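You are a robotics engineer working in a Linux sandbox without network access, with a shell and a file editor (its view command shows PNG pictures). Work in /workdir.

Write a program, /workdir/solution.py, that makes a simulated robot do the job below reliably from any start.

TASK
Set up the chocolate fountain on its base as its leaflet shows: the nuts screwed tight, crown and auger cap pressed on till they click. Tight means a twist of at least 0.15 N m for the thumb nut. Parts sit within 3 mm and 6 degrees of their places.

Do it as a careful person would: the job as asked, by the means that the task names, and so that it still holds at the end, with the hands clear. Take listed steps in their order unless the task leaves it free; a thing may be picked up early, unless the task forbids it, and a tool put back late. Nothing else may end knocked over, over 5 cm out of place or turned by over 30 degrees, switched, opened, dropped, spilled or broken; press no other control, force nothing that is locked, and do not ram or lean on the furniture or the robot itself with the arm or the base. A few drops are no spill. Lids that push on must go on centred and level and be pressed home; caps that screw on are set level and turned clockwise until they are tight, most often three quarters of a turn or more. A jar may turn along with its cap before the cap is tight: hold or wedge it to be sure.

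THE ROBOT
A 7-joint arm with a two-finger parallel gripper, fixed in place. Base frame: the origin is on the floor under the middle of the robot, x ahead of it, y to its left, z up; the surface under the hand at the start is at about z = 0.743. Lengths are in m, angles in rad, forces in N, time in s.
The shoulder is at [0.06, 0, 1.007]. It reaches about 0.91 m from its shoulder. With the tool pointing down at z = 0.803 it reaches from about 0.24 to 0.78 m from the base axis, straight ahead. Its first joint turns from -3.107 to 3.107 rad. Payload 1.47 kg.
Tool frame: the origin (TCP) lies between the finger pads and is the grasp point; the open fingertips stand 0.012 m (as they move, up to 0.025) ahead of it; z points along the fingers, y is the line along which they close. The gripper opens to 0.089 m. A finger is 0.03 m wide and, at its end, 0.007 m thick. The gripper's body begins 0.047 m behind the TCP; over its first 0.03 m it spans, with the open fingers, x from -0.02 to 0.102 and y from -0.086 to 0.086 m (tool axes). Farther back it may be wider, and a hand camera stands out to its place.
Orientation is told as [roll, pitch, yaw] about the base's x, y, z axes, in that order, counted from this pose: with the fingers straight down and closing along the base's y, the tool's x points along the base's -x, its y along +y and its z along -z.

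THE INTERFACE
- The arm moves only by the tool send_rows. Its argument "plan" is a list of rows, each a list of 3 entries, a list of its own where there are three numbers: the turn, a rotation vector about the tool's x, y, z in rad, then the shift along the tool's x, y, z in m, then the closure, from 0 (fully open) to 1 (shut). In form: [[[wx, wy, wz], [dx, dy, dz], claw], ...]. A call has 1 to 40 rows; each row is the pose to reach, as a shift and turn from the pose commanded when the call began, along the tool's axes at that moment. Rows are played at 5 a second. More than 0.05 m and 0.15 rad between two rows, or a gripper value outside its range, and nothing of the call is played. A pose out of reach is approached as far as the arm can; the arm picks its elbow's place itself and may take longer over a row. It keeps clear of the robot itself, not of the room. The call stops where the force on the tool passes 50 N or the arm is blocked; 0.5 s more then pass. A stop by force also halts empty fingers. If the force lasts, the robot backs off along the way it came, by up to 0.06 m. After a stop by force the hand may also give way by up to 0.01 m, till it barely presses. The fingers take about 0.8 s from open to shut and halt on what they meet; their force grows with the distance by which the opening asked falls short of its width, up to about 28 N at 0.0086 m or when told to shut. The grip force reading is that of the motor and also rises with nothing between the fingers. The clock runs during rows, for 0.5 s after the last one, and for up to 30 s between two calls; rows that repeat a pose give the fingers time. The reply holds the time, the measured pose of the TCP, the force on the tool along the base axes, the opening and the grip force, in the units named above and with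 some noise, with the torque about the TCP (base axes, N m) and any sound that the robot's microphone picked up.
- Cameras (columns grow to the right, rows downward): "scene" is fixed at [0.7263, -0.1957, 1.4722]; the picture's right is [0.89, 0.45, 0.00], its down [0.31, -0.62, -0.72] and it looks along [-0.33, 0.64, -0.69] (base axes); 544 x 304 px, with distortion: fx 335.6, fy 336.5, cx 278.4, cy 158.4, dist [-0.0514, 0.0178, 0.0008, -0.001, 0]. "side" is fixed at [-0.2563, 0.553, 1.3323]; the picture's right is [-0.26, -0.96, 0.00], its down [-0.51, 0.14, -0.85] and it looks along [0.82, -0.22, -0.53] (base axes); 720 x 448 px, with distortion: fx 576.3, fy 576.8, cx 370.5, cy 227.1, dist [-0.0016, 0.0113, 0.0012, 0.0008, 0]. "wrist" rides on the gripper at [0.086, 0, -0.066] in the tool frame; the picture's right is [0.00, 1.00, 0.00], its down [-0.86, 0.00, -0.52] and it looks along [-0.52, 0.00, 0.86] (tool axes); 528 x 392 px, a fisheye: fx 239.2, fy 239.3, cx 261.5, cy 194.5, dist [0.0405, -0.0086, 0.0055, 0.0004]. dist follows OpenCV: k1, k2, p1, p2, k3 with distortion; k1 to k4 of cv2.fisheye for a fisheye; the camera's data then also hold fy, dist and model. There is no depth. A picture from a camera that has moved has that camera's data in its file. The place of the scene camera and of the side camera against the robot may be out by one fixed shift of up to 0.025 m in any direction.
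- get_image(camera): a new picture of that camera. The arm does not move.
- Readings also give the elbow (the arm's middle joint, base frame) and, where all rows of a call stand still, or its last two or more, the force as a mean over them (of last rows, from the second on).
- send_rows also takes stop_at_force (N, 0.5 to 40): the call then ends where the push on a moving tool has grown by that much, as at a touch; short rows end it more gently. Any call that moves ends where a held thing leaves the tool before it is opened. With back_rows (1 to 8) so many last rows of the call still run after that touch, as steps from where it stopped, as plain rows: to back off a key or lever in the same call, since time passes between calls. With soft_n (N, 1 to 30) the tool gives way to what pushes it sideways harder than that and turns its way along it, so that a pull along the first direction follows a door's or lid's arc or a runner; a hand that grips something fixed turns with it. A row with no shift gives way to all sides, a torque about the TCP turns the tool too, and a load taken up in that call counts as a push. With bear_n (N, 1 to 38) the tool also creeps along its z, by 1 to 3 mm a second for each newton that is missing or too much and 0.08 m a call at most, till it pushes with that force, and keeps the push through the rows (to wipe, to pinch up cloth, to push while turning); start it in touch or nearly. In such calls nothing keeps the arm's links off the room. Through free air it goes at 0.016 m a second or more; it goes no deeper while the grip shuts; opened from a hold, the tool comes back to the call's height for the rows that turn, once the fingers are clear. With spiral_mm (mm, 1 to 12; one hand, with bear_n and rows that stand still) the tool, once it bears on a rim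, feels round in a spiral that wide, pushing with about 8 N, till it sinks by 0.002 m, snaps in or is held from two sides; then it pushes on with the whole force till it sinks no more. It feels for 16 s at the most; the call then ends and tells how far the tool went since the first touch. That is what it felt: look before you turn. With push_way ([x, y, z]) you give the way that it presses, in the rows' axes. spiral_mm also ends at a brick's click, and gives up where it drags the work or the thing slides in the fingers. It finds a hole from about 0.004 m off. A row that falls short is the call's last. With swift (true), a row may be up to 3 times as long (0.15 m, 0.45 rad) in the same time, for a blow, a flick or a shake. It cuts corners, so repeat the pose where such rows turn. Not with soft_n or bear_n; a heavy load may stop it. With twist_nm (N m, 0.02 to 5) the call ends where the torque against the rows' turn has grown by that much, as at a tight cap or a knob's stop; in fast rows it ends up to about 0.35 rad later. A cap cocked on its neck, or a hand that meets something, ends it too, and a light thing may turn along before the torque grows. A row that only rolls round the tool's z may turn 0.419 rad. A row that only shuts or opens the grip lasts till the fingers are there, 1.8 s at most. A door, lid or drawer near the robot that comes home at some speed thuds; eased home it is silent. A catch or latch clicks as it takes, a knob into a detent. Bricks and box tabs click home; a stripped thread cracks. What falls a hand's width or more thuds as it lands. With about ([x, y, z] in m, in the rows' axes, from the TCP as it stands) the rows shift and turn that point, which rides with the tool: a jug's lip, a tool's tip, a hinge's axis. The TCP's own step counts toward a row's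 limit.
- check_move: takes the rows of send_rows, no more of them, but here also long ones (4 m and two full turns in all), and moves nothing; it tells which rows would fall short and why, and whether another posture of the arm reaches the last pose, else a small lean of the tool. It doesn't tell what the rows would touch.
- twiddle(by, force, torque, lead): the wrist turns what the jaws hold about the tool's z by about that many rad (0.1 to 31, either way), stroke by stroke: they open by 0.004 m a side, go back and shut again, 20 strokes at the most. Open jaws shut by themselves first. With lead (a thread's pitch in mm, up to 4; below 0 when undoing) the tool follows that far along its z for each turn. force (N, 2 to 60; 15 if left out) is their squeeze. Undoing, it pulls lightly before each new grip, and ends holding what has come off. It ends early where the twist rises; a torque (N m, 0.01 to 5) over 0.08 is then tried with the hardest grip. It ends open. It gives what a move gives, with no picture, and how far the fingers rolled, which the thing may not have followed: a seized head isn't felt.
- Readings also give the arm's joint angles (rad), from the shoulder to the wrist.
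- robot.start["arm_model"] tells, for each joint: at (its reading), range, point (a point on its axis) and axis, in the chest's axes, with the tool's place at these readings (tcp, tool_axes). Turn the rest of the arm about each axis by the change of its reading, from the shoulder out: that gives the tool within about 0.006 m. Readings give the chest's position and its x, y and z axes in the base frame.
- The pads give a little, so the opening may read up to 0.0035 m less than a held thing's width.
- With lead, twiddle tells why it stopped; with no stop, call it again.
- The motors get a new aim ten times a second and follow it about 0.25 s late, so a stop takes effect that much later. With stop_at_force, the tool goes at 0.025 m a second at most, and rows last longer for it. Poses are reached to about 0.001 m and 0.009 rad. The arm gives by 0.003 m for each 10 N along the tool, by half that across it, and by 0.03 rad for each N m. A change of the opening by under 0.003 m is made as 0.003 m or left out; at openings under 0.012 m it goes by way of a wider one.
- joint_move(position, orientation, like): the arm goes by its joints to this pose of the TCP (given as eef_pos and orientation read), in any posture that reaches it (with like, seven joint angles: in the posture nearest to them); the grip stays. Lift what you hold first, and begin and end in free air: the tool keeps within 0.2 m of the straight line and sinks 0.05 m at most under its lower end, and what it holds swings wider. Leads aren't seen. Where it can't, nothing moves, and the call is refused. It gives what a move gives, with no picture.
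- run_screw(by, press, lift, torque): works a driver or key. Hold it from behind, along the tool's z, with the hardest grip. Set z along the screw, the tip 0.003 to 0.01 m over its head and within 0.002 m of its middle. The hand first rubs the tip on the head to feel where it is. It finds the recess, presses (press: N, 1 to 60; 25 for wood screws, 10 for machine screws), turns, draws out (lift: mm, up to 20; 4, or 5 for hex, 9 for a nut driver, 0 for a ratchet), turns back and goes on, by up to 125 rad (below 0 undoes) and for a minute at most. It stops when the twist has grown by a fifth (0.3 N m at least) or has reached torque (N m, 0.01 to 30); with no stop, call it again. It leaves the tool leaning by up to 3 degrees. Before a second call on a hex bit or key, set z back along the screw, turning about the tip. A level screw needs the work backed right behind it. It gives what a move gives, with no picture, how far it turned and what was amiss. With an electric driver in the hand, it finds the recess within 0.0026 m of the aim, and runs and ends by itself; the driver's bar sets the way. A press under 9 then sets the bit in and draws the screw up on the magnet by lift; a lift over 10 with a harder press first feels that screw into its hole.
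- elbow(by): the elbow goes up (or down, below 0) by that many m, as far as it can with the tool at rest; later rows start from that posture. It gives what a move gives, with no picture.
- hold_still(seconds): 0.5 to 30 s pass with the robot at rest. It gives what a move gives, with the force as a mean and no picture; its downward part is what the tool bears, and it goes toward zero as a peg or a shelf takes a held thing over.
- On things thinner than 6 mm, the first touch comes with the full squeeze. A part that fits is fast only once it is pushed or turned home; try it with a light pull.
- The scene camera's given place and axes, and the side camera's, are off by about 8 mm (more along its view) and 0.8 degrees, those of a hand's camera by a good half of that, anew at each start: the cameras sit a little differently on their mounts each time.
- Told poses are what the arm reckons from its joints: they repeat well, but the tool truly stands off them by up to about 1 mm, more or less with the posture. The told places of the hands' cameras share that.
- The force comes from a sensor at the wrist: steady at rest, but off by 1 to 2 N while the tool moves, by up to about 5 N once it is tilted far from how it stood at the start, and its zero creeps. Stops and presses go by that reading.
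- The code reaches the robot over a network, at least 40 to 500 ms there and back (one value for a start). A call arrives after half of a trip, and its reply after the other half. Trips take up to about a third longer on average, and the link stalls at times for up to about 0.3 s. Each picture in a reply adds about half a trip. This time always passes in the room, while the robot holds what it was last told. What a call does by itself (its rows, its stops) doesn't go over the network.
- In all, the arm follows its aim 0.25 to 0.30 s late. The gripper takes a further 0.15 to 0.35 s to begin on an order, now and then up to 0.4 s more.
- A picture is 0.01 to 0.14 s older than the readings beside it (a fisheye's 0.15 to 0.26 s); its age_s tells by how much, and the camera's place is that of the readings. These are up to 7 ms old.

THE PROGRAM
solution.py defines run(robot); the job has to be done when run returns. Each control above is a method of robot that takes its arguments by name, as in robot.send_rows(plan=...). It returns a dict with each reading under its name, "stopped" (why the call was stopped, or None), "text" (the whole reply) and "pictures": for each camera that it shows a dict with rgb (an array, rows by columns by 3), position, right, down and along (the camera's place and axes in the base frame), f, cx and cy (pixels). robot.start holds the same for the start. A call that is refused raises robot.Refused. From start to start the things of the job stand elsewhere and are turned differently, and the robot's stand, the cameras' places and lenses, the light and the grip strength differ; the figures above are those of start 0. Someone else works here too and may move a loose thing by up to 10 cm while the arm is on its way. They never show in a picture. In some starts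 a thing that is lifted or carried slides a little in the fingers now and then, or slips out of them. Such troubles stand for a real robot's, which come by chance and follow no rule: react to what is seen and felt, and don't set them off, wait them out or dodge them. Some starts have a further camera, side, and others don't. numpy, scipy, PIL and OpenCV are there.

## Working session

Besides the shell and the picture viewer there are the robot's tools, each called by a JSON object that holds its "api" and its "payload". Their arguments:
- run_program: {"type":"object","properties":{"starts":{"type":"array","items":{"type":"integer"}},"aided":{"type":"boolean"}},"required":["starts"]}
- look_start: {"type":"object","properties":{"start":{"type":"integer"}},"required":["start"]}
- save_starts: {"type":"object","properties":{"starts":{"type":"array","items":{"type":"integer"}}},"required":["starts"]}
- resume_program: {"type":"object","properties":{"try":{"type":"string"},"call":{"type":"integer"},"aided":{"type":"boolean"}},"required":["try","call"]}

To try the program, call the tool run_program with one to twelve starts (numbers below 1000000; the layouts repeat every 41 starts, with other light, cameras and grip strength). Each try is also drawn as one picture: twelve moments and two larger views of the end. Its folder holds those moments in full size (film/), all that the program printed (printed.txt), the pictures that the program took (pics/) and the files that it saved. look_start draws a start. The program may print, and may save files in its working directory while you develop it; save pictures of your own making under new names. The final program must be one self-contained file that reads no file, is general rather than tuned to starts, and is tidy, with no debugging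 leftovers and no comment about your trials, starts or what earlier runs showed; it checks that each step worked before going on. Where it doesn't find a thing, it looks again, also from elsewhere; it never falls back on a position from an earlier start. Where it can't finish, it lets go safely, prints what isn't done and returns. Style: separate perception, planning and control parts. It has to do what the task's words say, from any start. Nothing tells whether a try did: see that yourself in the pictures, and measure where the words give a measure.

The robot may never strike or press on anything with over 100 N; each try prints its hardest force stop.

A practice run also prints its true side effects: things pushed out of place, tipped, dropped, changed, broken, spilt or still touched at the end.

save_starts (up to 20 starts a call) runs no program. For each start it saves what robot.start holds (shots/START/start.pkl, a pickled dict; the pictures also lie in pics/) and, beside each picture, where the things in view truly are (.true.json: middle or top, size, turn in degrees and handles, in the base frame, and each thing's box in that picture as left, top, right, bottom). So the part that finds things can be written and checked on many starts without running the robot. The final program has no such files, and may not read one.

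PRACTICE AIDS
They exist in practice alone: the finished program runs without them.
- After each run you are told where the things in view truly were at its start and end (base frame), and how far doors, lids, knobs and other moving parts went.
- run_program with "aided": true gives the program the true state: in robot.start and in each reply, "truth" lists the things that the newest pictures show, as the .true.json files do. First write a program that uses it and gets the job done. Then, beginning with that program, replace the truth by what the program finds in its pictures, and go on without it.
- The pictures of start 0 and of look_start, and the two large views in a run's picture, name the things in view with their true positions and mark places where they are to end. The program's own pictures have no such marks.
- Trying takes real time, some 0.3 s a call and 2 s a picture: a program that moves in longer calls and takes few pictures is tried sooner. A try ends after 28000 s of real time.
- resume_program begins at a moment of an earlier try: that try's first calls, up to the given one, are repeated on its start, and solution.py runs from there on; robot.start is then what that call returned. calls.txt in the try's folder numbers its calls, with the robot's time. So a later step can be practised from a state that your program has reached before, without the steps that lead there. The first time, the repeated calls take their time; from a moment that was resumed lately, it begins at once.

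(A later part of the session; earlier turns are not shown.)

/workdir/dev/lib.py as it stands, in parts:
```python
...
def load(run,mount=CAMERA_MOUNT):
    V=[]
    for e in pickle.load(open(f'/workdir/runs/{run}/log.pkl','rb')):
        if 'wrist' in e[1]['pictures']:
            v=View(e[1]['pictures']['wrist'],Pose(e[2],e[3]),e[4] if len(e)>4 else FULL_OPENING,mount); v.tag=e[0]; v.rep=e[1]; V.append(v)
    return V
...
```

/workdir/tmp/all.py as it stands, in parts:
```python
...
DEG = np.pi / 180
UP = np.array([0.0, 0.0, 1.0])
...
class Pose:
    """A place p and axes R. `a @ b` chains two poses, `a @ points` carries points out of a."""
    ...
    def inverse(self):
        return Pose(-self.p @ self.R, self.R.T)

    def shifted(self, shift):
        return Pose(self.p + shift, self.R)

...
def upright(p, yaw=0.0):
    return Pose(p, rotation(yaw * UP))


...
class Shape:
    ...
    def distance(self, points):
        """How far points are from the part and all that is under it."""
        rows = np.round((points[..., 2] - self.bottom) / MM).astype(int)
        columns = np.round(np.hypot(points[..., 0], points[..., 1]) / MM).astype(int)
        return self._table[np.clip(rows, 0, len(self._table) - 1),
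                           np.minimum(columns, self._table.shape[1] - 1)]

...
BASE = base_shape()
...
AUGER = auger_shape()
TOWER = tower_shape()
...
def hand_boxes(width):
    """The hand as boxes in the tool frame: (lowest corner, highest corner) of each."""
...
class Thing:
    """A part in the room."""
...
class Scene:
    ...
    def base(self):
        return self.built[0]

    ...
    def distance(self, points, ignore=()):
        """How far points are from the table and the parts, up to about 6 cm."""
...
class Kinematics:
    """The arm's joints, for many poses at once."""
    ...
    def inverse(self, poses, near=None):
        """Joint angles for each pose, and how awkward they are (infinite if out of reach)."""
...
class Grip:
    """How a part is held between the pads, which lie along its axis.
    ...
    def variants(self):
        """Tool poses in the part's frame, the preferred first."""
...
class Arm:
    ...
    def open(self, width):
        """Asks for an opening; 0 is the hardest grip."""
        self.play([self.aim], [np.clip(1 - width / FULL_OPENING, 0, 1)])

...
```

```bash
cd /workdir; cat dev/src/41_kinematics.py dev/src/42_planner.py dev/src/50_arm.py dev/lib.py dev/t16.py dev/t14.py dev/exp/s1.py
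```

```text
# ======================================================================================
# Planning
# ======================================================================================


class Kinematics:
    """The arm's joints, for many poses at once."""

    FREE = [0, 1, 3, 4, 5, 6]  # the third joint stays at zero, which keeps the elbow up

    def __init__(self, start):
        model = start["arm_model"]
        chest = Pose(start["chest position"], np.transpose(start["chest axes"]))
        self.at = np.array(model["at"])
        self.limits = np.array(model["range"])
        self.points = chest @ model["point"]
        self.axes = unit(np.array(model["axis"]) @ chest.R.T)
        self.tool = chest @ Pose(model["tcp"], np.transpose(model["tool_axes"]))
        self.shoulder = self.points[0]

    def outward(self, point):
        """The heading from the shoulder to a point."""
        return heading_of(point - self.shoulder)

    def forward(self, joints):
        """Tool places, tool axes, joint axes and joint points for rows of joint angles."""
        R = np.tile(np.eye(3), (len(joints), 1, 1))
        shift = np.zeros((len(joints), 3))
        axes, points = [], []
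        for i in range(7):
            axes.append(R @ self.axes[i])
            points.append(R @ self.points[i] + shift)
            turn = rotation(axes[i] * (joints[:, i:i + 1] - self.at[i]))
            R = turn @ R
            shift = np.einsum("nij,nj->ni", turn, shift - points[i]) + points[i]
        return R @ self.tool.p + shift, R @ self.tool.R, np.stack(axes, 1), np.stack(points, 1)

    def inverse(self, poses, near=None):
        """Joint angles for each pose, and how awkward they are (infinite if out of reach)."""
        places = np.array([pose.p for pose in poses])
        axes = np.array([pose.R for pose in poses])
        joints = self._seed(places, axes) if near is None else np.array(near, float)
        joints = np.broadcast_to(joints, (len(poses), 7)).copy()
        for _ in range(30):
            p, R, joint_axes, joint_points = self.forward(joints)
            error = np.c_[places - p, 0.3 * rotation_vector(axes @ R.transpose(0, 2, 1))]
            if norm(error).max() < 1e-4:
                break
            jacobian = np.concatenate(
                [np.cross(joint_axes, p[:, None] - joint_points), 0.3 * joint_axes], 2)[:, self.FREE]
            step = np.linalg.solve(jacobian @ jacobian.transpose(0, 2, 1) + 1e-4 * np.eye(6),
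                                   jacobian @ error[..., None])[..., 0]
            joints[:, self.FREE] += step / np.maximum(norm(step) / 0.5, 1)[:, None]
        if near is None:
            joints = wrap(joints)
        return joints, np.where(norm(error) < 5e-4, self._awkwardness(joints), np.inf)

    def _seed(self, places, axes):
        joints = np.tile([0.0, 0.1, 0.0, 1.5, 0.0, 1.2, 0.0], (len(places), 1))
        joints[:, 0] = self.outward(places - 0.2 * axes[:, :, 2])
        heading = heading_of(axes[:, :, 1]) + np.pi / 2
        joints[:, 6] = wrap(joints[:, 0] - heading)
        return joints

    def _awkwardness(self, joints):
        """Grows near a straight elbow, a straight wrist and the ends of the joints' ranges."""
        room = np.minimum(joints - self.limits[:, 0], self.limits[:, 1] - joints).min(1)
        elbow, wrist = joints[:, 3], joints[:, 5]
        cost = (np.clip((1.0 - elbow) / 0.3, 0, None) ** 2 + np.clip((0.6 - wrist) / 0.3, 0, None) ** 2
                + np.clip((0.4 - room) / 0.3, 0, None) ** 2 + 0.1 * joints[:, 4] ** 2)
        return np.where((room > 0.06) & (elbow > 0.68) & (wrist > 0.25), cost, np.inf)


def hand_points(width, spacing):
    """Points on the edges of the hand's boxes and on their forward faces."""
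    points = []
    for low, high in hand_boxes(width):
        gap = spacing if high[2] > -0.05 else 1.6 * spacing
        ticks = [np.linspace(a, b, int((b - a) / gap) + 2) for a, b in zip(low, high)]
        grid = np.stack(np.meshgrid(*ticks), -1).reshape(-1, 3)
        points.append(grid[(np.isclose(grid, low) | np.isclose(grid, high)).any(1)])
    return np.concatenate(points)


def part_points(shape):
    """Points round a part's outline."""
    heights = np.linspace(shape.bottom, shape.top, int((shape.top - shape.bottom) / 0.02) + 2)
    radii = np.arange(0, shape.radius + MM, MM)
    points = []
    for height in heights:
        inside = radii[shape.distance(np.outer(radii, [1, 0, 0]) + height * UP) <= 1.5 * MM]
        points.append(circle(inside.max(initial=0), height)[0][::4])
    return np.concatenate(points)


class Grip:
    """How a part is held between the pads, which lie along its axis.

    `foot` is the height on the part at which the fingertips end, `wall` the radius of a wall
    that is pinched instead of the whole part, and `leans` the tool's angles to the part's axis.
    """

    def __init__(self, width, foot, leans, squeeze=0.0, wall=0.0, across=None):
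        self.width, self.foot, self.squeeze, self.wall = MM * np.array([width, foot, squeeze, wall])
        self.leans, self.across = DEG * np.array(leans), across
        self.opening = self.width + 13 * MM

    def variants(self):
        """Tool poses in the part's frame, the preferred first."""
        for lean in self.leans:
            across = MM * (self.across or -13 * np.clip(lean / (40 * DEG), -1, 1))
            dip = (16 * MM + across * np.sign(lean)) * np.sin(abs(lean))
            axes = attitude(0, lean)
            for side in {-self.wall, self.wall}:
                yield Pose([0, side, self.foot + dip] - axes @ [across, 0, tip_reach(self.width)], axes)


GRIPS = {
    SEAL: Grip(22, 1.8, [0, 12, -12, -24, 24], squeeze=18.5),
    AUGER: Grip(26, 104, [15, 31, 0, 45, -15]),
    TOWER: Grip(34, 137, [31, 15, 45, 0, 55]),
    NUT: Grip(21.5, 2.2, [-20], across=-5),
    SCREEN: Grip(3, 11, [45, 53], wall=68),
    TIERS[0]: Grip(55.5, 18.5, [55, 62]),
    TIERS[1]: Grip(51, 18.5, [55, 45, 62]),
    TIERS[2]: Grip(46.5, 18.5, [45, 55, 35]),
    TIERS[3]: Grip(42, 18.5, [35, 45, 25, 55]),
    CROWN: Grip(56, 8, [25, 10, 40, 0, -15]),
    CAP: Grip(25.5, 15.5, [25, 10, 40, 0, -15]),
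}
HEADINGS = np.arange(0, 360, 10) * DEG


def spun(pose, yaws):
    """A pose turned about its own axis by each angle."""
    return [pose @ upright([0, 0, 0], yaw) for yaw in yaws]


class Planner:
    """Chooses poses and ways that the arm can take and that touch nothing."""

    def __init__(self, kinematics, scene):
        self.kinematics, self.scene = kinematics, scene

    def room(self, joints, points, ignore=()):
        """For each posture: the room that points on the tool, and the arm's links, have to the
        parts and the table, and to the surroundings."""
        p, R, axes, hinges = self.kinematics.forward(joints)
        links = np.stack([p - back * R[:, :, 2] for back in (0.2, 0.25)]
                         + [hinges[:, 4] - back * axes[:, 4] for back in (0, 0.07, 0.14, 0.21)]
                         + [hinges[:, 5] + side * axes[:, 5] for side in (-0.03, 0.03)], 1)
        cloud = np.concatenate([p[:, None] + points @ R.transpose(0, 2, 1), links], 1)
        radii = np.r_[np.zeros(len(points)), np.full(links.shape[1], 0.045)]
        to_parts = self.scene.distance(cloud, ignore)
        to_parts[:, len(points):] += np.where(to_parts[:, len(points):] > 0.055, 1, 0)
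        return (to_parts - radii).min(1), (self.scene.surroundings(cloud) - radii + (radii > 0) * 0.02).min(1)

    def costs(self, tools, width, rises=(), ignore=(), margin=1.5 * MM):
        """How bad each tool pose is, with the poses straight above it; and its joint angles."""
        joints, cost = self.kinematics.inverse(tools)
        above = joints
        for rise in rises:
            below = above
            above, more = self.kinematics.inverse([tool.shifted(rise * UP) for tool in tools], below)
            cost += np.where(np.abs(above - below).max(1) < 1.0, more / len(rises), np.inf)
        able = np.flatnonzero(np.isfinite(cost))
        if len(able):
            to_parts, to_surroundings = self.room(joints[able], hand_points(width, 7 * MM), ignore)
            cost[able] += np.where(to_parts > margin, np.clip(1 - (to_parts - margin) / 0.012, 0, None) ** 2 * 2, np.inf)
            cost[able] += np.clip(1 - to_surroundings / 0.015, 0, None) ** 2
        return cost, joints

    def best(self, tools, width, rises=(), ignore=(), extra=0.0, margin=1.5 * MM):
        """The index of the best tool pose."""
        cost = self.costs(tools, width, rises, ignore, margin)[0] + extra
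        if not np.isfinite(cost.min()):
            raise Trouble("the hand cannot get there")
        return cost.argmin()

    def viewpoint(self, target, distance, slant, heading=None, thing=None):
        """A tool pose from which the camera sees a point, looking `slant` off the vertical."""
        outward = self.kinematics.outward(target)
        tools, extra = [], []
        for turn, change, back in itertools.product(np.arange(-165, 180, 15) * DEG, np.arange(-2, 3) * 9 * DEG, (1, 1.3)):
            sight = np.sin(slant + change) * direction(outward + turn) - np.cos(slant + change) * UP
            eye = target - back * distance * sight
            if any(other.hides(eye, target[None])[0] for other in self.scene.others(thing)
                   if norm(np.cross(sight, other.pose.p - eye)) < 0.2):
                continue
            axes = attitude(outward + turn, slant + change + CAMERA_PITCH - 12 * DEG)
            tools.append(Pose(eye - axes @ CAMERA_MOUNT.p, axes))
            wanted = 0.3 * turn ** 2 if heading is None else 2 * wrap(outward + turn - heading) ** 2
            extra.append(wanted + (change / (15 * DEG)) ** 2 + 5 * (back - 1))
        if not tools:
            raise Trouble("the place is hidden")
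        return tools[self.best(tools, FULL_OPENING, extra=np.array(extra), margin=15 * MM)]

    def grasp(self, thing, seat, period, rises):
        """The tool's pose on a loose part, such that the part can also be put on its seat."""
        grip = GRIPS[thing.shape]
        apart = HEADINGS[:, None] - HEADINGS
        matching = np.where(np.abs(wrap(apart, period or 10 * DEG)) < DEG, 0, np.inf)
        lift = 0.04 + (0.02 if thing.shape is AUGER else 0)
        options = []
        for rank, variant in enumerate(grip.variants()):
            picks = [pose @ variant for pose in spun(thing.pose, HEADINGS)]
            places = [pose @ variant for pose in spun(seat, HEADINGS)]
            cost = (self.costs(picks, grip.opening, [lift, 2 * lift], [thing])[0][:, None] + matching
                    + self.costs(places, grip.width + 6 * MM, rises, [thing], 0.3 * MM)[0])
            options.append((cost.min() + 0.15 * rank, picks[cost.min(1).argmin()]))
        cost, tool = min(options, key=lambda option: option[0])
        if not np.isfinite(cost):
            raise Trouble(f"no grasp of the {thing.shape.name} leads to its seat")
        return tool

    def route(self, start, start_joints, goal, width, held=None):
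        """Poses from start to goal: straight up, over by the joints, and straight down."""
        points = hand_points(width, 14 * MM)
        if held:
            points = np.r_[points, start.inverse() @ (held.pose @ part_points(held.shape))]
        goal_joints, cost = self.kinematics.inverse([goal])
        if not np.isfinite(cost[0]):
            raise Trouble("the hand cannot get there")
        rises = [0, 0.02, 0.05, 0.09, 0.14, 0.19, 0.24, 0.30, 0.36]
        ups = self._column(start, self.kinematics.inverse([start], np.r_[start_joints[:2], 0, start_joints[3:]])[0], rises)
        downs = self._column(goal, goal_joints, rises)
        ends = np.minimum(*self.room(np.array([ups[0], downs[0]]), points))
        best = (-np.inf, None)
        for detour in (False, True):
            for a, b in sorted(itertools.product(range(len(ups)), range(len(downs))), key=sum):
                stations = [ups[a]] + ([self._retreat(ups[a], downs[b])] if detour else []) + [downs[b]]
                path = self._between(stations)
                places = self.kinematics.forward(path)[0]
                needed = np.minimum(0.022, np.minimum(
                    ends[0] - 2 * MM + 0.5 * norm(places - start.p), ends[1] - 2 * MM + 0.5 * norm(places - goal.p)))
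                spare = (np.minimum(*self.room(path, points)) - needed).min()
                if spare > best[0]:
                    best = (spare, (a, b, path))
                if spare >= 0:
                    break
            if best[0] >= 0:
                break
        if best[0] < -0.012:
            raise Trouble("there is no free way")
        a, b, path = best[1]
        over = [Pose(p, R) for p, R in zip(*self.kinematics.forward(path)[:2])]
        corners = [start, start.shifted(rises[a] * UP)] + over[1:-1] + [goal.shifted(rises[b] * UP), goal]
        poses = [pose for here, there in itertools.pairwise(corners) for pose in line(here, there, 0.045, 0.14)]
        return poses, goal_joints[0]

    def _column(self, tool, joints, rises):
        """Postures for a pose and those above it, as far up as the arm reaches."""
        column = [joints[0]]
        for rise in rises[1:]:
            joints, cost = self.kinematics.inverse([tool.shifted(rise * UP)], joints)
            if not np.isfinite(cost[0]):
                break
            column.append(joints[0])
        return column

    @staticmethod
    def _retreat(a, b):
        """A high posture near the robot, half way between two others."""
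        middle = (a + b) / 2
        return np.array([middle[0], -0.3, 0, 1.65, 0, 1.3, middle[6]])

    def _between(self, stations):
        path = [stations[0]]
        for a, b in itertools.pairwise(stations):
            p, R = self.kinematics.forward(np.linspace(a, b, 9))[:2]
            gaps = np.array([Pose(p[k], R[k]).gap(Pose(p[k + 1], R[k + 1])) for k in range(8)])
            path += list(np.linspace(a, b, int(8 * (gaps / [0.04, 0.125]).max()) + 2)[1:])


# ======================================================================================
# Control
# ======================================================================================


class Arm:
    """Moves the arm, and keeps track of the pose that it was last told (its aim)."""

    def __init__(self, robot):
        self.robot = robot
        self.kinematics = Kinematics(robot.start)
        self._read(robot.start)
        self.aim = self.pose
        self.claw = 0.0

    def _read(self, reply):
        axes = Rotation.from_euler("xyz", reply["orientation"]).as_matrix() @ np.diag([-1.0, 1.0, -1.0])
        self.pose = Pose(reply["eef_pos"], axes)
        self.force = np.array(reply["wrist_force"])
        self.torque = np.array(reply["torque"])
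        self.width = reply["gripper_width"]
        self.joints = np.array(reply["joint angles"])
        self.stopped = reply["stopped"]
        self.text = reply["text"]

    def _rows(self, poses, claws):
        steps = [self.aim.inverse() @ pose for pose in poses]
        return [[rotation_vector(step.R).tolist(), step.p.tolist(), float(claw)]
                for step, claw in zip(steps, claws)]

    def play(self, poses, claws=None, **options):
        """Goes through the poses; tells whether it got to their end."""
        claws = [self.claw] * len(poses) if claws is None else claws
        for first in range(0, len(poses), 40):
            part, part_claws = poses[first:first + 40], claws[first:first + 40]
            self._read(self.robot.send_rows(plan=self._rows(part, part_claws), **options))
            self.claw = part_claws[-1]
            if self.stopped:
                self.aim = self.pose
                return False
            self.aim = part[-1]
        return True

    def move(self, goal, step=0.04, turn=0.12, rest=1, **options):
        return self.play(line(self.aim, goal, step, turn) + [goal] * rest, **options)

    def swing(self, goal, joints):
        """Goes by the joints, through free air."""
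        angles = Rotation.from_matrix(goal.R @ np.diag([-1.0, 1.0, -1.0])).as_euler("xyz")
        self._read(self.robot.joint_move(position=goal.p.tolist(), orientation=angles.tolist(),
                                         like=[float(angle) for angle in joints]))
        self.aim = self.pose if self.stopped else goal
        return not self.stopped

    def open(self, width):
        """Asks for an opening; 0 is the hardest grip."""
        self.play([self.aim], [np.clip(1 - width / FULL_OPENING, 0, 1)])

    def rest(self, seconds=0.5):
        self._read(self.robot.hold_still(seconds=seconds))

    def picture(self, camera="wrist"):
        return self.robot.get_image(camera=camera)["pictures"][camera]


import pickle,glob,time,json,sys,os
_src=''.join(open(f).read() for f in sorted(glob.glob('/workdir/dev/src/*.py')))
open('/workdir/tmp/all.py','w').write(_src)
exec(compile(_src,'/workdir/tmp/all.py','exec'))
np.set_printoptions(suppress=True,linewidth=220,precision=2)
SHAPES={'fountain base':BASE,'shaft seal':SEAL,'fountain auger':AUGER,'fountain tower':TOWER,'crumb screen':SCREEN,'thumb nut':NUT,'fountain crown':CROWN,'auger cap':CAP,**{t.name:t for t in TIERS}}
def true_thing(t):
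    s=SHAPES.get(t['name'])
    if s is None: return None
    c=np.array(t['centre']); y=t['yaw']*DEG; z=t['foot_top_z'][0] if t['tilt']<2 else c[2]-s.top/2
    if s is BASE: z+=0.072
    if s in(BASE,TOWER): y+=np.pi/2
    if s is TOWER: c=c-0.0113*direction(y)
    th=Thing(s,upright([c[0],c[1],z],y)); th.tilt=t['tilt']; return th
def start_truth(n):
    T={}
    for f in glob.glob(f'/workdir/shots/{n}/pics/*.true.json'):
        for t in json.load(open(f))['things']: T[(t['name'],tuple(t['centre']))]=t
    return [x for x in map(true_thing,T.values()) if x]
def load(run,mount=CAMERA_MOUNT):
    V=[]
    for e in pickle.load(open(f'/workdir/runs/{run}/log.pkl','rb')):
        if 'wrist' in e[1]['pictures']:
            v=View(e[1]['pictures']['wrist'],Pose(e[2],e[3]),e[4] if len(e)>4 else FULL_OPENING,mount); v.tag=e[0]; v.rep=e[1]; V.append(v)
    return V
def mount_of(x): return nudged(CAMERA_MOUNT,np.array(x)*1e-3)
def mount_x(m): d=CAMERA_MOUNT.inverse()@m; return np.r_[d.p,rotation_vector(d.R)]*1e3
def overlay(v,things,others=(),scale=4,half=None,size=None,plain=False,text=''):
    P=np.concatenate([t.edges(v.camera.p)[0] for t in things]); seen=v.sees(P,list(things)+list(others)); uv=v.pixels(P)
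    lo,hi=uv.min(0),uv.max(0); c=(lo+hi)/2; half=half or (hi-lo).max()/2+6
    if size: scale=size/(2*half)
    n=int(round(2*half*scale)); M=np.array([[scale,0,-(c[0]-half)*scale],[0,scale,-(c[1]-half)*scale]])
    im=cv2.warpAffine(v.rgb[...,::-1],M,(n,n),flags=cv2.INTER_CUBIC)
    if not plain:
        for u in uv[seen]: cv2.circle(im,tuple(int(a) for a in (M@[*u,1])*16),13,(0,255,0),-1,cv2.LINE_AA,4)
    cv2.putText(im,text,(3,14),0,.45,(0,255,255)); return im
def sheet(ims,cols,name='a'):
    ims=list(ims); ims+=[ims[0]*0]*(-len(ims)%cols)
    cv2.imwrite(f'/workdir/tmp/{name}.png',np.vstack([np.hstack(ims[i:i+cols]) for i in range(0,len(ims),cols)]))
exec(open('/workdir/dev/lib.py').read())
s=pickle.load(open('/workdir/shots/7/start.pkl','rb')); K=Kinematics(s)
print(len(hand_points(.03,.007)),len(hand_points(.03,.014)))
for lean in (-20,-16,-25):
  print('lean',lean,' phi:',' '.join(f'{p:4d}' for p in range(0,181,15)))
  for r in (0.5,0.56,0.59,0.62,0.66,0.69):
    B=np.array([0.06+r,0,0.815]); sc=Scene(upright(B*[1,1,0]+[-.08,0,.743],-np.pi/2)); P=Planner(K,sc); out=[]
    for phi in range(0,181,15):
        base=upright(B,phi*DEG); sc.built=[Thing(BASE,base),Thing(AUGER,base.shifted(.01*UP)),Thing(TOWER,base)]
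        G=next(Grip(21.5,2.2,[lean],across=-5).variants()); H=np.arange(-90,91,5)*DEG
        tools=[p@G for p in spun(base@Pose([.0497,0,.004]),H)]
        c,q=P.costs(tools,0.029,[0.02],margin=0.5*MM); ok=np.isfinite(c); run=best=0
        for k,o in enumerate(ok):
            run=run+1 if o and (run==0 or abs(q[k]-q[k-1]).max()<.5) else int(o); best=max(best,run)
        out.append(max(best-1,0)*5)
    print(f'   r {r:.2f}    ',' '.join(f'{o:4d}' for o in out))
exec(open('/workdir/dev/lib.py').read())
W=[BASE,TOWER,AUGER,SCREEN]+TIERS+[CROWN,CAP,SEAL,NUT,NUT,NUT]
for n in map(int,sys.argv[1:]):
    V=load(f'021_start{n}'); T=start_truth(n); t0=time.time()
    m,s=calibrate(V,CAMERA_MOUNT,[4*MM,4*MM,10*MM]+[0.012]*3); V=V[:7]
    mat=find_mat(V); mc=colour_of_mat(mat,V); top=TopView(V,mat,MAT_SIZE+0.24,mc)
    F=detect([BASE],V,top,[]); m,s=calibrate(V,m,[1*MM]*3+[0.007]*3,F); F+=detect(W[1:],V,TopView(V,mat,MAT_SIZE+0.24,mc),F)
    print(n,len(F),'t',round(time.time()-t0,1),end=' ')
    for th in F:
        tr=min([t for t in T if t.shape is th.shape],key=lambda t:norm(t.pose.p-th.pose.p)); d=(th.pose.p-tr.pose.p)*1e3
        print(f'{th.shape.name[:7]} {th.share:.2f} {norm(d):.1f}'+(f' y{wrap(th.pose.yaw-tr.pose.yaw,th.shape.period)/DEG:.1f}' if th.shape.period else ''),end='| ')
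    print()
import pickle
FULL_OPENING=0.0888
def run(robot):
    arm=Arm(robot); K=arm.kinematics; log=[('start',robot.start,arm.pose.p,arm.pose.R,arm.width)]
    mat=find_mat([Picture(p) for p in robot.start['pictures'].values()])
    if mat.R[:,1]@(mat.p-K.shoulder)<0: mat=mat@upright([0,0,0],np.pi)
    print(mat.p,mat.yaw/DEG)
    for k,(u,v) in enumerate([(-.2,-.09),(0,-.09),(.2,-.09),(.2,.1),(0,.1),(-.2,.1)]):
        target=mat@[u,v,0]; C=[]
        for dh in np.arange(-60,61,15)*DEG:
            for slant in np.arange(-10,31,5)*DEG:
                h=K.outward(target)+dh; R=attitude(h,slant+CAMERA_PITCH-15*DEG); sight=np.sin(slant)*direction(h)-np.cos(slant)*UP
                cam=target-sight*0.31/np.cos(slant); C.append((Pose(cam-R@CAMERA_MOUNT.p,R),(slant/(15*DEG))**2+0.3*dh**2))
        q,c=K.inverse([p for p,_ in C]); c=c+[x for _,x in C]; i=c.argmin(); pose=C[i][0]
        arm.swing(pose,q[i]); a=arm.pose; arm.rest()
        print(k,np.round(pose.p,3),round(c[i],2),np.round(a.gap(arm.pose),4),np.round(pose.gap(arm.pose),4),arm.stopped)
        rep=robot.get_image(camera='wrist'); log.append((f's{k}',rep,arm.pose.p,arm.pose.R,arm.width))
    arm.open(0.0); arm.rest(); log.append(('shut',robot.get_image(camera='wrist'),arm.pose.p,arm.pose.R,arm.width))
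    pickle.dump(log,open('log.pkl','wb'))
```

```bash
cd /workdir; cat dev/exp/head.py; for f in e6 e7 e8 e9 e10 e11 e12 e13 e14; do echo "#### $f"; cat dev/exp/$f.py; done; ls runs start0/pics
```

```text
import numpy as np, cv2, pickle, time
from scipy.spatial.transform import Rotation as Rot
np.set_printoptions(suppress=True,linewidth=200,precision=4)
DOWN=np.diag([1.,-1,-1]); UP=np.array([0,0,1.]); SH=np.array([0.06,0,1.007])
def rot(v): return Rot.from_rotvec(v).as_matrix()
def rz(a): return rot([0,0,a])
def att(h,lean=0.): return rz(h)@DOWN@rot([0,lean,0])
def wrap(a): return (a+np.pi)%(2*np.pi)-np.pi
def azim(p): return np.arctan2(p[1],p[0]-0.06)
def tipz(w):
    s=0.035465-(0.0889-w)/2
    return 0.0121+np.sqrt(0.055**2-s*s)-0.042039
def dirv(h): return np.array([np.cos(h),np.sin(h),0.])
class Arm:
    def __init__(s,robot):
        s.r=robot; s.n=0; s.log=[]; s.calls=[]; s.truth=robot.start.get('truth')
        rep=robot.start
        if 'eef_pos' not in rep: rep=robot.hold_still(seconds=0.5)
        s.take(rep); s.sync(); s.claw=0. if s.w>0.085 else (1. if rep['grip_force']>15 else 1-s.w/0.0888)
    def sync(s): s.cp,s.cR=s.p.copy(),s.R.copy()
    def take(s,rep):
        s.rep=rep; s.p=np.array(rep['eef_pos']); s.R=Rot.from_euler('xyz',rep['orientation']).as_matrix()@np.diag([-1.,1,-1]); s.w=rep['gripper_width']; s.F=np.array(rep['wrist_force']); s.T=np.array(rep['torque'])
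        return rep
    def show(s,tag=''):
        r=s.rep; extra=[l for l in r['text'].split('\n') if not l.startswith(('time_s','eef_pos','orientation','wrist_force','torque','gripper_w','grip_force','joint','elbow','chest','truth'))]
        print(f"{s.n} {tag} t={r['time_s']} p={r['eef_pos']} o={r['orientation']} F={r['wrist_force']} T={r['torque']} w={s.w} g={r['grip_force']}",(r['stopped'] or '')[:60],' | '.join(e for e in extra if not e.startswith(('stopped','mean')))[:300])
    def send(s,poses,tag='',claw=None,free=True,**kw):
        if claw is not None: s.claw=claw
        while poses:
            now,poses=poses[:40],poses[40:]
            plan=[[[float(x) for x in Rot.from_matrix(s.cR.T@R).as_rotvec()],[float(x) for x in s.cR.T@(p-s.cp)],float(s.claw)] for p,R in now]
            s.take(s.r.send_rows(plan=plan,**kw)); s.n+=1
            s.cp,s.cR=now[-1][0].copy(),now[-1][1].copy(); s.calls.append((s.cp.copy(),s.cR.copy(),kw,{k:v for k,v in s.rep.items() if k!='truth'})); pickle.dump(s.calls,open('calls.pkl','wb'))
            if s.rep['stopped'] or (free and np.linalg.norm(s.p-s.cp)>0.003) or 'bear_n' in kw or 'soft_n' in kw: s.sync(); break
        if tag is not None: s.show(tag)
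        return s.rep
    def line(s,p0,R0,p,R,step=0.04,turn=0.12):
        p=np.array(p,float); w=Rot.from_matrix(R0.T@R).as_rotvec()
        n=int(max(1,np.ceil(np.linalg.norm(p-p0)/step),np.ceil(np.linalg.norm(w)/turn)))
        return [(p0+(p-p0)*k/n,R0@rot(w*k/n)) for k in range(1,n+1)]
    def move(s,p,R=None,tag='',claw=None,step=0.04,turn=0.12,hold=0,**kw):
        L=s.line(s.cp,s.cR,p,s.cR if R is None else R,step,turn)
        return s.send(L+[L[-1]]*hold,tag,claw,**kw)
    def hl(s):
        y=s.cR[:,1]; h=np.arctan2(y[0],-y[1]); z=s.cR[:,2]
        return h,np.arctan2(z@dirv(h),-z[2])
    def travel(s,p,h,lean=0.,zs=0.98,tag='travel',claw=None,hold=2):
        p=np.array(p,float); h0,l0=s.hl(); a=s.cp.copy(); a[2]=max(a[2],zs); b=p.copy(); b[2]=max(p[2],zs)
        L=s.line(s.cp,s.cR,a,s.cR)
        r0=-s.rep['joint angles'][6]; r0=r0+wrap(h0-azim(a)-r0); r1=wrap(h-azim(b)); h0=azim(a)+r0; h1=azim(b)+r1
        n=int(max(1,np.ceil(np.linalg.norm(b-a)/0.04),np.ceil(np.hypot(h1-h0,lean-l0)/0.13)))
        L+=[(a+(b-a)*k/n,att(h0+(h1-h0)*k/n,l0+(lean-l0)*k/n)) for k in range(1,n+1)]
        L+=s.line(b,L[-1][1],p,L[-1][1],0.03)
        return s.send(L+[L[-1]]*hold,tag,claw)
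    def grip(s,w,tag='grip',rows=2): return s.send([(s.cp,s.cR)]*rows,tag,float(np.clip(1-w/0.0888,0,1)),free=False)
    def still(s,t=0.5,tag='still'): s.take(s.r.hold_still(seconds=t)); s.n+=1; s.show(tag)
    def snap(s,tag,cam='wrist',names=()):
        rep=s.r.get_image(camera=cam); s.n+=1
        s.log.append((tag,rep,s.p.copy(),s.R.copy(),s.w)); s.truth=rep.get('truth',s.truth)
        cv2.imwrite(f'x_{len(s.log):03d}_{tag}.png',rep['pictures'][cam]['rgb'][...,::-1]); pickle.dump(s.log,open('log.pkl','wb'))
        for t in s.truth or []:
            if any(n in t['name'] for n in names): print('     ',t['name'],t['centre'],t['yaw'],t['tilt'],t['foot_top_z'])
        return rep
    def find(s,name): return [t for t in s.truth if name in t['name']]
#### e6
def run(robot):
    a=Arm(robot); B=np.array([0.5503,-0.107,0.815]); A=np.array([0.47,0.033,0]); h=-0.3
    a.travel([A[0],A[1],0.743+0.162-0.035],h,zs=0.96); a.grip(0.0)
    a.travel([B[0],B[1],0.815+0.127+0.027],h,zs=1.0,hold=3)
    a.move([B[0],B[1],0.945],step=0.002,hold=2,free=False,stop_at_force=8); a.grip(0.05); a.move(a.cp+0.08*UP,hold=2); a.snap('after',names=['fountain auger'])
    ty=np.radians(-101); T=np.array([0.627,0.07,0])-0.0113*dirv(ty+np.pi/2); d=np.radians(11); h=0.0
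    a.travel([T[0],T[1],0.743+0.160],h,zs=1.03,claw=0.35); a.grip(0.0)
    a.travel([B[0],B[1],0.815+0.172+0.160+0.01],h+d,zs=1.16,hold=3)
    a.move([B[0],B[1],0.815+0.160+0.024],step=0.004,hold=2,free=False,stop_at_force=6)
    a.move([B[0],B[1],0.815+0.155],step=0.002,hold=2,free=False,stop_at_force=6); a.grip(0.06); a.move(a.cp+0.08*UP,hold=2)
    a.snap('down',names=['tower','fountain auger','base'])
    g=np.array([-0.006,0,0.022]); lean=np.radians(-20); N=np.array([0.427,-0.193,0.743+0.0125]); h=np.radians(-120); R=att(h,lean)
    a.travel(N-R@g,h,lean,zs=1.05,claw=0.55); a.snap('nut'); a.grip(0.0); a.snap('nut_g',names=['nut'])
    S=B+0.0497*dirv(h)
    a.travel(S+(0.019+0.0125+0.005)*UP-R@g,h,lean,zs=0.90,hold=3); a.snap('over',names=['nut']); a.snap('over','side')
    for k in range(25):
        a.move(a.cp-0.001*UP,hold=1,free=False,tag='dn')
        if a.F[2]>5: break
    a.snap('down',names=['nut']); print('nut base height',(a.p+a.R@g)[2]-0.0125-0.815)
#### e7
def run(robot):
    a=Arm(robot); a.claw=1.; B=np.array([0.5503,-0.107,0.815])
    g=np.array([-0.006,0,0.022]); lean=np.radians(-20); h=np.radians(-120); R=att(h,lean)
    G=a.p+a.R@g; print(G-B)
    a.move(a.cp+0.003*UP,hold=1,free=False); 
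    # commanded pose of the earlier run: 25 steps down from the hover
    S=B+0.0497*dirv(h); a.cp=S+(0.019+0.0125+0.005-0.018+0.003)*UP-R@g; a.cR=R
    def arc(p0,p1,dz=0,**kw):
        n=int(np.ceil(abs(p1-p0)/8)); L=[]
        for k in range(1,n+1):
            Q=att(h+np.radians(p0+(p1-p0)*k/n),lean); L.append((G+dz*k/n*UP-Q@g,Q))
        return a.send(L+[L[-1]],f'arc{p1}',free=False,**kw)
    G=G-0.0005*UP
    a.move(G-R@g,R,hold=2,free=False)
    arc(0,-40); a.snap('n',names=['nut'])
    for k in range(9):
        a.grip(0.029,tag=None,rows=1); arc(-40,40); a.grip(0,rows=1)
        arc(40,-40,twist_nm=0.2); 
        if k%2==0 or a.rep['stopped']:
            a.snap('n'); print([ (t['centre'],t['yaw'],t['tilt']) for t in a.find('nut') if t['centre'][2]>0.8])
        if a.rep['stopped']: break
        G[2]-=0.0003
#### e8
def run(robot):
    a=Arm(robot); a.claw=1.; B=np.array([0.5503,-0.107,0.815])
    g=np.array([-0.006,0,0.022]); lean=np.radians(-20); h=np.radians(-120); R=att(h,lean)
    G=a.p+a.R@g; G[:2]+=[0.0002,-0.0002]
    def arc(p0,p1,dz=0,step=8,tag='',**kw):
        n=int(np.ceil(abs(p1-p0)/step)); L=[]
        for k in range(1,n+1):
            Q=att(h+np.radians(p0+(p1-p0)*k/n),lean); L.append((G+dz*k/n*UP-Q@g,Q))
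        return a.send(L+[L[-1]],tag,free=False,**kw)
    now=-40
    for k in range(40):
        w=45 if k<3 else 52
        a.grip(0.028,tag=None,rows=1); arc(now,w,step=22,swift=True,tag=None if k not in(0,3) else 'back'); a.grip(0,rows=1,tag=None if k not in (0,3) else 'grip')
        arc(w,-w,twist_nm=0.25,tag=f'arc{k}'); now=-w
        if k%4==3 or a.rep['stopped']:
            a.snap('n'); print([ (t['centre'],t['yaw'],t['tilt']) for t in a.find('nut') if t['centre'][2]>0.8])
        if a.rep['stopped']: print(a.rep['text']); break
        G[2]-=0.001*2*w/360
    a.still()
#### e9
def run(robot):
    a=Arm(robot); a.claw=1.; B=np.array([0.5503,-0.107,0.815])
    g=np.array([-0.006,0,0.022]); lean=np.radians(-20); h=np.radians(-120); R=att(h,lean)
    G=a.p+a.R@g
    def arc(p0,p1,dz=0,step=8,tag='',**kw):
        n=int(np.ceil(abs(p1-p0)/step)); L=[]
        for k in range(1,n+1):
            Q=att(h+np.radians(p0+(p1-p0)*k/n),lean); L.append((G+dz*k/n*UP-Q@g,Q))
        return a.send(L+[L[-1]],tag,free=False,**kw)
    def tz(): return (a.T+np.cross(a.p-G,a.F))[2]
    a.grip(0.028,tag=None,rows=1); 
    now=-52
    for p in (-30,-10,10,30):
        arc(now,p,tag=None); now=p; print('open',p,a.F,a.T,tz())
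    a.grip(0,rows=1); 
    for p in list(range(28,8,-2))+list(range(4,-40,-4)):
        arc(now,p,tag=None); now=p; print(p,'%.1f'%np.degrees(a.rep['orientation'][2]-np.pi-h+2*np.pi if False else wrap(a.rep['orientation'][2]-np.pi-h)),a.F,a.T,'%.3f'%tz(),a.w,a.rep['stopped'] or '',[l for l in a.rep['text'].split('\n') if 'sound' in l or 'heard' in l])
        if p in (20,10,-8,-36):
            a.snap('n'); print([ (t['name'],t['centre'],t['yaw'],t['tilt']) for t in a.find('nut')+a.find('base') if t['centre'][2]>0.78])
#### e10
def run(robot):
    a=Arm(robot); a.claw=1.; B=np.array([0.5505,-0.1077,0.815])
    a.grip(0.028); a.move(a.cp+0.03*UP); a.move(a.cp+0.05*dirv(np.radians(-130))+0.02*UP)
    a.move(a.cp+0.15*UP)
    a.take(robot.joint_move(position=[0.45,-0.12,1.06],orientation=[0,0,3.0],like=[-0.3,0,0,1.8,0,1.4,0])); a.sync(); a.show(); print(a.rep['joint angles'])
    h=0.3
    a.travel(B+0.160*UP,h,zs=1.05,claw=0.35); a.still(); a.grip(0); a.snap('g',names=['base','tower'])
    for k in range(14):
        a.move(a.cp+0.001*UP,hold=1,free=False,tag='up')
    a.snap('g',names=['base','tower'])
    for k in range(1,7):
        a.move(a.cp,att(h-k*0.2),turn=0.05,hold=1,free=False,tag='turn')
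    a.snap('g',names=['base','tower'])
    a.move(a.cp-0.014*UP,step=0.002,hold=1,free=False,tag='dn'); a.grip(0.06); a.move(a.cp+0.08*UP,hold=2);a.snap('g',names=['base','tower'])
#### e11
def rim(B,az,side=1):
    r=dirv(az); s=np.radians(47.5); z=-np.cos(s)*r-np.sin(s)*UP; x=side*np.cross(UP,r); R=np.c_[x,np.cross(z,x),z]
    top=B+0.092*r+0.0205*UP
    return top+z*(0.020-0.025),R
def run(robot):
    a=Arm(robot); B=np.array([0.5502,-0.1072,0.815]); o=azim(B)
    p,R=rim(B,o+np.radians(130),-1)
    a.travel(p-0.05*R[:,2]+0.1*UP,o+np.radians(40),zs=1.05,claw=0.78); print(a.rep['joint angles'])
    a.move(p-0.05*R[:,2],R,hold=1); a.move(p,R,step=0.01,hold=2); a.snap('rim'); a.grip(0); a.snap('rim',names=['base']); print(a.rep['joint angles'])
    for d in range(130,230,20):
        L=[rim(B,o+np.radians(d+k*2.5),-1) for k in range(1,9)]
        a.send(L+[L[-1]],f'arc{d+20}',free=False); a.snap('rim',names=['base']); print(a.rep['joint angles'])
    a.grip(0.02); a.move(a.cp-0.05*a.cR[:,2],hold=1); a.snap('rim',names=['base'])
#### e12
def gp(lean,w,depth): return np.array([-0.015*np.sign(lean),0,tipz(w)])+depth*np.array([np.sin(lean),0,-np.cos(lean)])
def run(robot):
    a=Arm(robot); B=np.array([0.5502,-0.1072,0.815]); o=azim(B)
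    S=np.array([0.354,0.107,0.743]); lean=np.radians(45); g=gp(lean,0.003,0.008); side=1
    def wall(C,h,z): return C+0.068*side*dirv(h+np.pi/2)+z*UP-att(h,lean)@g
    h=azim(S)+np.radians(-100)
    a.travel(wall(S,h,0.020),h,lean,zs=1.0,claw=0.8); print(a.rep['joint angles']); a.snap('scr'); a.grip(0); a.snap('scr',names=['screen'])
    h=o+np.radians(60)
    a.travel(wall(B,h,0.020+0.19),h,lean,zs=1.03); a.snap('scr',names=['screen']); print(a.rep['joint angles'])
    a.move(wall(B,h,0.020+0.03),step=0.01,hold=2,stop_at_force=5); a.snap('scr',names=['screen'])
    a.move(wall(B,h,0.020-0.004),step=0.003,hold=2,stop_at_force=4,free=False); a.snap('scr',names=['screen']); a.grip(0.010); a.move(a.cp+0.03*UP,step=0.01); a.move(a.cp+0.17*UP); a.snap('scr',names=['screen'])
    lean=np.radians(55)
    for name,c,w,top in (('largest tier',(0.638,-0.314),0.0556,0.058),('large tier',(0.353,-0.343),0.051,0.086),('small tier',(0.488,-0.281),0.0464,0.114),('smallest tier',(0.356,-0.191),0.042,0.142)):
        C=np.array([c[0],c[1],0.743]); g=gp(lean,w,0.004); h=azim(C)+np.radians(0 if name=='largest tier' else -70 if name!='smallest tier' else -50)
        if name=='small tier': h=azim(C)+np.radians(-20)
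        a.travel(C+0.0235*UP-att(h,lean)@g,h,lean,zs=1.05,claw=1-(w+0.016)/0.0888); print(a.rep['joint angles']); a.snap('t'); a.grip(0); a.snap('t',names=[name])
        h=o+np.radians(-40); R=att(h,lean)
        a.travel(B+(0.0235+0.18)*UP-R@g,h,lean,zs=1.05,hold=3); a.snap('t',names=[name]); print(a.rep['joint angles'])
        a.move(B+(top-0.0035-0.006)*UP-R@g,step=0.005,hold=2,stop_at_force=5,free=False); print('collar top',(a.p+a.R@g)[2]+0.0035-0.815)
        a.snap('t',names=[name]); a.grip(w+0.014); a.move(a.cp+0.02*UP,step=0.01); a.move(a.cp+(0.2-top)*UP,hold=1); a.snap('t',names=[name])
#### e13
def run(robot):
    a=Arm(robot); B=np.array([0.5496,-0.1076,0.815]); o=azim(B)
    C=np.array([0.394,-0.082,0.743]); K=np.array([0.286,-0.258,0.743])
    t=a.rep['time_s']; a.take(robot.joint_move(position=[0.39,-0.08,1.06],orientation=[0,0,-3.0],like=[-0.3,0,0,1.8,0,1.4,0])); a.sync(); a.show(); print(a.rep['joint angles'],a.rep['time_s']-t)
    h=0.14; w=0.056
    a.travel(C+(0.008+tipz(w))*UP,h,zs=1.0,claw=0.15); a.snap('c'); a.grip(0); a.snap('c',names=['crown'])
    a.travel(B+(0.176+0.008+tipz(w))*UP,h,zs=1.04,hold=3); a.snap('c',names=['crown'])
    a.move(a.cp-0.014*UP,step=0.003,hold=1,free=False)
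    for k in range(40):
        a.move(a.cp-0.001*UP,hold=1,free=False,tag='dn')
        if a.F[2]>20 or 'click' in a.rep['text']: break
    a.snap('c',names=['crown','base'])
    a.cp=a.cp+0.006*UP; a.move(a.cp+0.001*UP*0,hold=1,tag='?',free=False)
#### e14
def run(robot):
    a=Arm(robot); B=np.array([0.5505,-0.1078,0.815]); o=azim(B); K=np.array([0.286,-0.258,0.743]); a.claw=1
    a.move(a.cp+0.009*UP,hold=1,free=False); a.grip(0.07); a.move(a.cp+0.05*UP,hold=2); a.sync()
    h=0.14
    a.move(B+(0.176+tipz(0.046))*UP,att(h),claw=1-0.046/0.0888,hold=3); a.snap('c',names=['crown'])
    for k in range(30):
        a.move(a.cp-0.0015*UP,hold=1,free=False,tag='dn')
        if a.F[2]>38 or 'click' in a.rep['text']: break
    a.snap('c',names=['crown','base'])
    a.move(B+0.25*UP,hold=1)
    h=-1.0
    a.travel(K+(0.012+0.025)*UP,h,zs=1.06,claw=0.5); a.snap('k'); a.grip(0); a.snap('k',names=['auger cap'])
    a.travel(B+(0.176+0.037)*UP,0.14,zs=1.06,hold=3); a.snap('k',names=['auger cap'])
    for k in range(30):
        a.move(a.cp-0.0015*UP,hold=1,free=False,tag='dn')
        if a.F[2]>12 or 'click' in a.rep['text']: break
    a.snap('k',names=['auger','base'])
    a.move(a.cp+0.007*UP,hold=1,free=False); a.grip(0.04); a.move(B+0.225*UP,hold=1); a.snap('k',names=['auger']); a.grip(0.002);
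    for k in range(30):
        a.move(a.cp-0.0015*UP,hold=1,free=False,tag='dn')
        if a.F[2]>38 or 'click' in a.rep['text']: break
    a.move(B+0.25*UP,hold=1,claw=0.3); a.snap('k',names=['auger','crown'])
runs:
003_start4
004_start0
005_start0
006_start0
006_start18
006_start4
007_start4
008_start4
009_start4
010_start7
011_start7
012_start7
013_start7
014_start7
015_start7
016_start7
017_start7
018_start7
019_start7
020_start7
021_start0
021_start1
021_start2
021_start3
021_start4
021_start5
021_start6
021_start7
021_start8
021_start9
022_start4

start0/pics:
000_scene.json
000_scene.png
000_side.json
000_side.png
000_wrist.json
000_wrist.png
```

View /workdir/start0/pics/000_side.png

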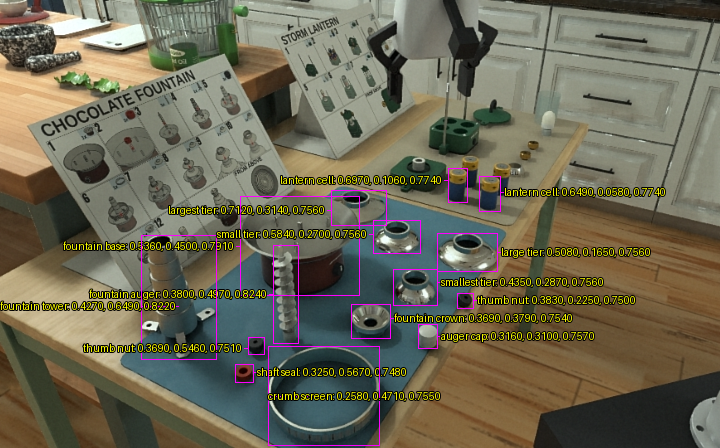

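```bash
cd /workdir; ls runs/020_start7 runs/020_start7/film runs/014_start7; cat mont.py up.py; cat shots/0/pics/*wrist*.true.json | head -c 2500
```

```text
runs/014_start7:
calls.pkl
calls.txt
film
film.png
log.pkl
pics
printed.txt
solution.py
x_001_n.png
x_002_n.png
x_003_n.png
x_004_n.png

runs/020_start7:
calls.pkl
calls.txt
film
film.png
log.pkl
pics
printed.txt
solution.py
x_001_c.png
x_002_c.png
x_003_k.png
x_004_k.png
x_005_k.png
x_006_k.png
x_007_k.png
x_008_k.png

runs/020_start7/film:
00_464s.png
01_489s.png
02_489s.png
03_516s.png
04_543s.png
05_543s.png
06_572s.png
07_572s.png
08_603s.png
09_635s.png
10_635s.png
11_645s.png
import sys, cv2, numpy as np
# mont.py out cols scale [crop=x0,y0,x1,y1] [rot] files...
out,cols,s=sys.argv[1],int(sys.argv[2]),float(sys.argv[3]); fs=sys.argv[4:]
crop=None; rot=False
if fs[0].startswith('crop='): crop=list(map(int,fs[0][5:].split(','))); fs=fs[1:]
if fs[0]=='rot': rot=True; fs=fs[1:]
ims=[]
for f in fs:
    im=cv2.imread(f)
    if crop: im=im[crop[1]:crop[3],crop[0]:crop[2]]
    if rot: im=im[::-1,::-1]
    im=cv2.resize(im,None,fx=s,fy=s,interpolation=cv2.INTER_CUBIC if s>=1 else cv2.INTER_AREA)
    cv2.putText(im,f.split('/')[-1][:-4][:28],(3,14),0,0.45,(0,255,255),1); ims.append(im)
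H=max(i.shape[0] for i in ims); W=max(i.shape[1] for i in ims)
ims=[cv2.copyMakeBorder(i,0,H-i.shape[0],0,W-i.shape[1],0) for i in ims]
while len(ims)%cols: ims.append(ims[0]*0)
cv2.imwrite(out,np.vstack([np.hstack(ims[i:i+cols]) for i in range(0,len(ims),cols)]))
import sys, cv2
# up.py src dst scale [x0 y0 x1 y1]
im=cv2.imread(sys.argv[1]); s=float(sys.argv[3])
if len(sys.argv)>4:
    x0,y0,x1,y1=map(int,sys.argv[4:8]); im=im[y0:y1,x0:x1]
cv2.imwrite(sys.argv[2],cv2.resize(im,None,fx=s,fy=s,interpolation=cv2.INTER_CUBIC))
{"time_s": 0.0, "things": [{"name": "fountain base", "centre": [0.536, 0.45, 0.791], "size": [0.188, 0.188, 0.097], "yaw": -47.0, "tilt": 0, "foot_top_z": [0.743, 0.84], "box": [318, 127, 427, 238]}, {"name": "shaft seal", "centre": [0.325, 0.567, 0.748], "size": [0.022, 0.022, 0.01], "yaw": 16.0, "tilt": 0, "foot_top_z": [0.743, 0.753], "box": [425, 53, 442, 70]}, {"name": "fountain auger", "centre": [0.38, 0.497, 0.824], "size": [0.026, 0.026, 0.162], "yaw": -45.0, "tilt": 0, "foot_top_z": [0.743, 0.905], "box": [390, 76, 462, 113]}, {"name": "fountain tower", "centre": [0.427, 0.649, 0.822], "size": [0.107, 0.094, 0.158], "yaw": 94.0, "tilt": 0, "foot_top_z": [0.743, 0.901], "box": [424, 91, 519, 170]}, {"name": "crumb screen", "centre": [0.258, 0.471, 0.755], "size": [0.139, 0.139, 0.024], "yaw": -44.0, "tilt": 0, "foot_top_z": [0.743, 0.767], "box": [336, -44, 450, 68]}, {"name": "largest tier", "centre": [0.712, 0.314, 0.756], "size": [0.122, 0.122, 0.027], "yaw": -47.0, "tilt": 0, "foot_top_z": [0.743, 0.77], "box": [254, 217, 311, 259]}, {"name": "large tier", "centre": [0.508, 0.165, 0.756], "size": [0.104, 0.104, 0.027], "yaw": -120.0, "tilt": 0, "foot_top_z": [0.743, 0.77], "box": [174, 120, 233, 177]}, {"name": "small tier", "centre": [0.584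, 0.27, 0.756], "size": [0.086, 0.086, 0.027], "yaw": -42.0, "tilt": 0, "foot_top_z": [0.743, 0.77], "box": [239, 166, 285, 207]}, {"name": "smallest tier", "centre": [0.435, 0.287, 0.756], "size": [0.07, 0.07, 0.027], "yaw": -23.0, "tilt": 0, "foot_top_z": [0.743, 0.77], "box": [252, 87, 295, 129]}, {"name": "thumb nut", "centre": [0.369, 0.546, 0.751], "size": [0.022, 0.022, 0.016], "yaw": 115.0, "tilt": 0, "foot_top_z": [0.743, 0.759], "box": [415, 76, 430, 86]}, {"name": "thumb nut", "centre": [0.644, 0.378, 0.751], "size": [0.022, 0.022, 0.016], "yaw": 31.0, "tilt": 0, "foot_top_z": [0.743, 0.759], "box": [311, 210, 321, 221]}, {"name": "thumb nut", "centre": [0.383, 0.225, 0.75], "size": [0.022, 0.022, 0.016], "yaw": 119.0, "tilt": 17, "foot_top_z": [0.738, 0.761], "box": [224, 68, 240, 83]}, {"name": "fountain crown", "centre": [0.369, 0.379, 0.754], "size": [0.056, 0.056, 0.022], "yaw": 96.0, "tilt": 0, "foot_top_z": [0.743, 0.765], "box": [314, 50, 355, 91]}, {"name": "auger cap", "centre": [0.316, 0.31, 0.757], "size": [0.026, 0.026, 0.028], "yaw": -53.0, "tilt": 0, "foot_top_z": [0.743, 0.771], "box": [280, 23, 301, 43]}, {"name": "lantern cell", "centre": [0.649, 0.058, 0.774], "size": [0.033, 0.
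```

```bash
cd /workdir; cat > dev/t17.py <<'EOF'
exec(open('/workdir/dev/lib.py').read())
s=pickle.load(open('/workdir/shots/7/start.pkl','rb')); K=Kinematics(s)
B=np.array([0.55,0,0.815]); base=upright(B,np.pi)
things=[Thing(BASE,base),Thing(AUGER,base.shifted(.01*UP)),Thing(TOWER,base)]
G=next(Grip(21.5,2.2,[-20],across=-5).variants()); print(G.p*1e3, G.inverse()@np.array([0,0,.0125])*1e3)
for h in (0,30,52,60):
    tool=base@Pose([.0497,0,.004])@upright([0,0,0],h*DEG)@G
    for k,(low,high) in enumerate(hand_boxes(0.028)):
        ticks=[np.linspace(a,b,12) for a,b in zip(low,high)]; P=np.stack(np.meshgrid(*ticks),-1).reshape(-1,3)
        W=tool@P; d=[t.shape.distance(t.pose.inverse()@W) for t in things]
        if min(x.min() for x in d)<0.003:
            j=np.argmin([x.min() for x in d]); i=d[j].argmin(); L=base.inverse()@W[i]
            print(h,k,things[j].shape.name,round(d[j].min()*1e3,1),P[i]*1e3,np.hypot(*L[:2])*1e3,L[2]*1e3)
EOF
python3 dev/t17.py; python3 mont.py tmp/a.png 3 0.9 runs/013_start7/film/0[3-8]*.png
```

```text
[13.26 -0.   31.19] [-6.07  0.   22.1 ]
0 0 base -2.0 [-7.27 17.18 24.83] 50.63808101558919 14.351214363922281
0 5 base -2.0 [ -7.27 -19.09  24.83] 51.31727957350887 14.351214363922281
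30 0 base -2.2 [16.   21.   24.83] 77.79253543496603 6.391472846524859
30 5 base -2.0 [  1.45 -21.    21.19] 50.56692753426831 14.783375370483354
30 6 base 2.8 [  2.45 -28.    14.83] 53.62892641112531 20.421217359431697
52 0 base -2.2 [16.   19.73 24.83] 77.5146451242347 6.391472846524859
52 5 tower -3.2 [-16.   -21.    24.83] 27.26359319681493 17.336117432946274
52 6 base -1.0 [  9.   -24.18  14.83] 49.562706973500674 18.182540057663623
52 7 tower 2.2 [-20.   -38.    -9.17] 28.225378443890044 50.65374711296988
60 0 base -2.2 [16.   20.36 24.83] 77.55074472234458 6.391472846524859
60 5 tower -4.1 [-16.   -21.    24.83] 26.429000152971536 17.336117432946274
60 7 tower -2.0 [-20.   -38.    -9.17] 23.01201695109962 50.65374711296988
```

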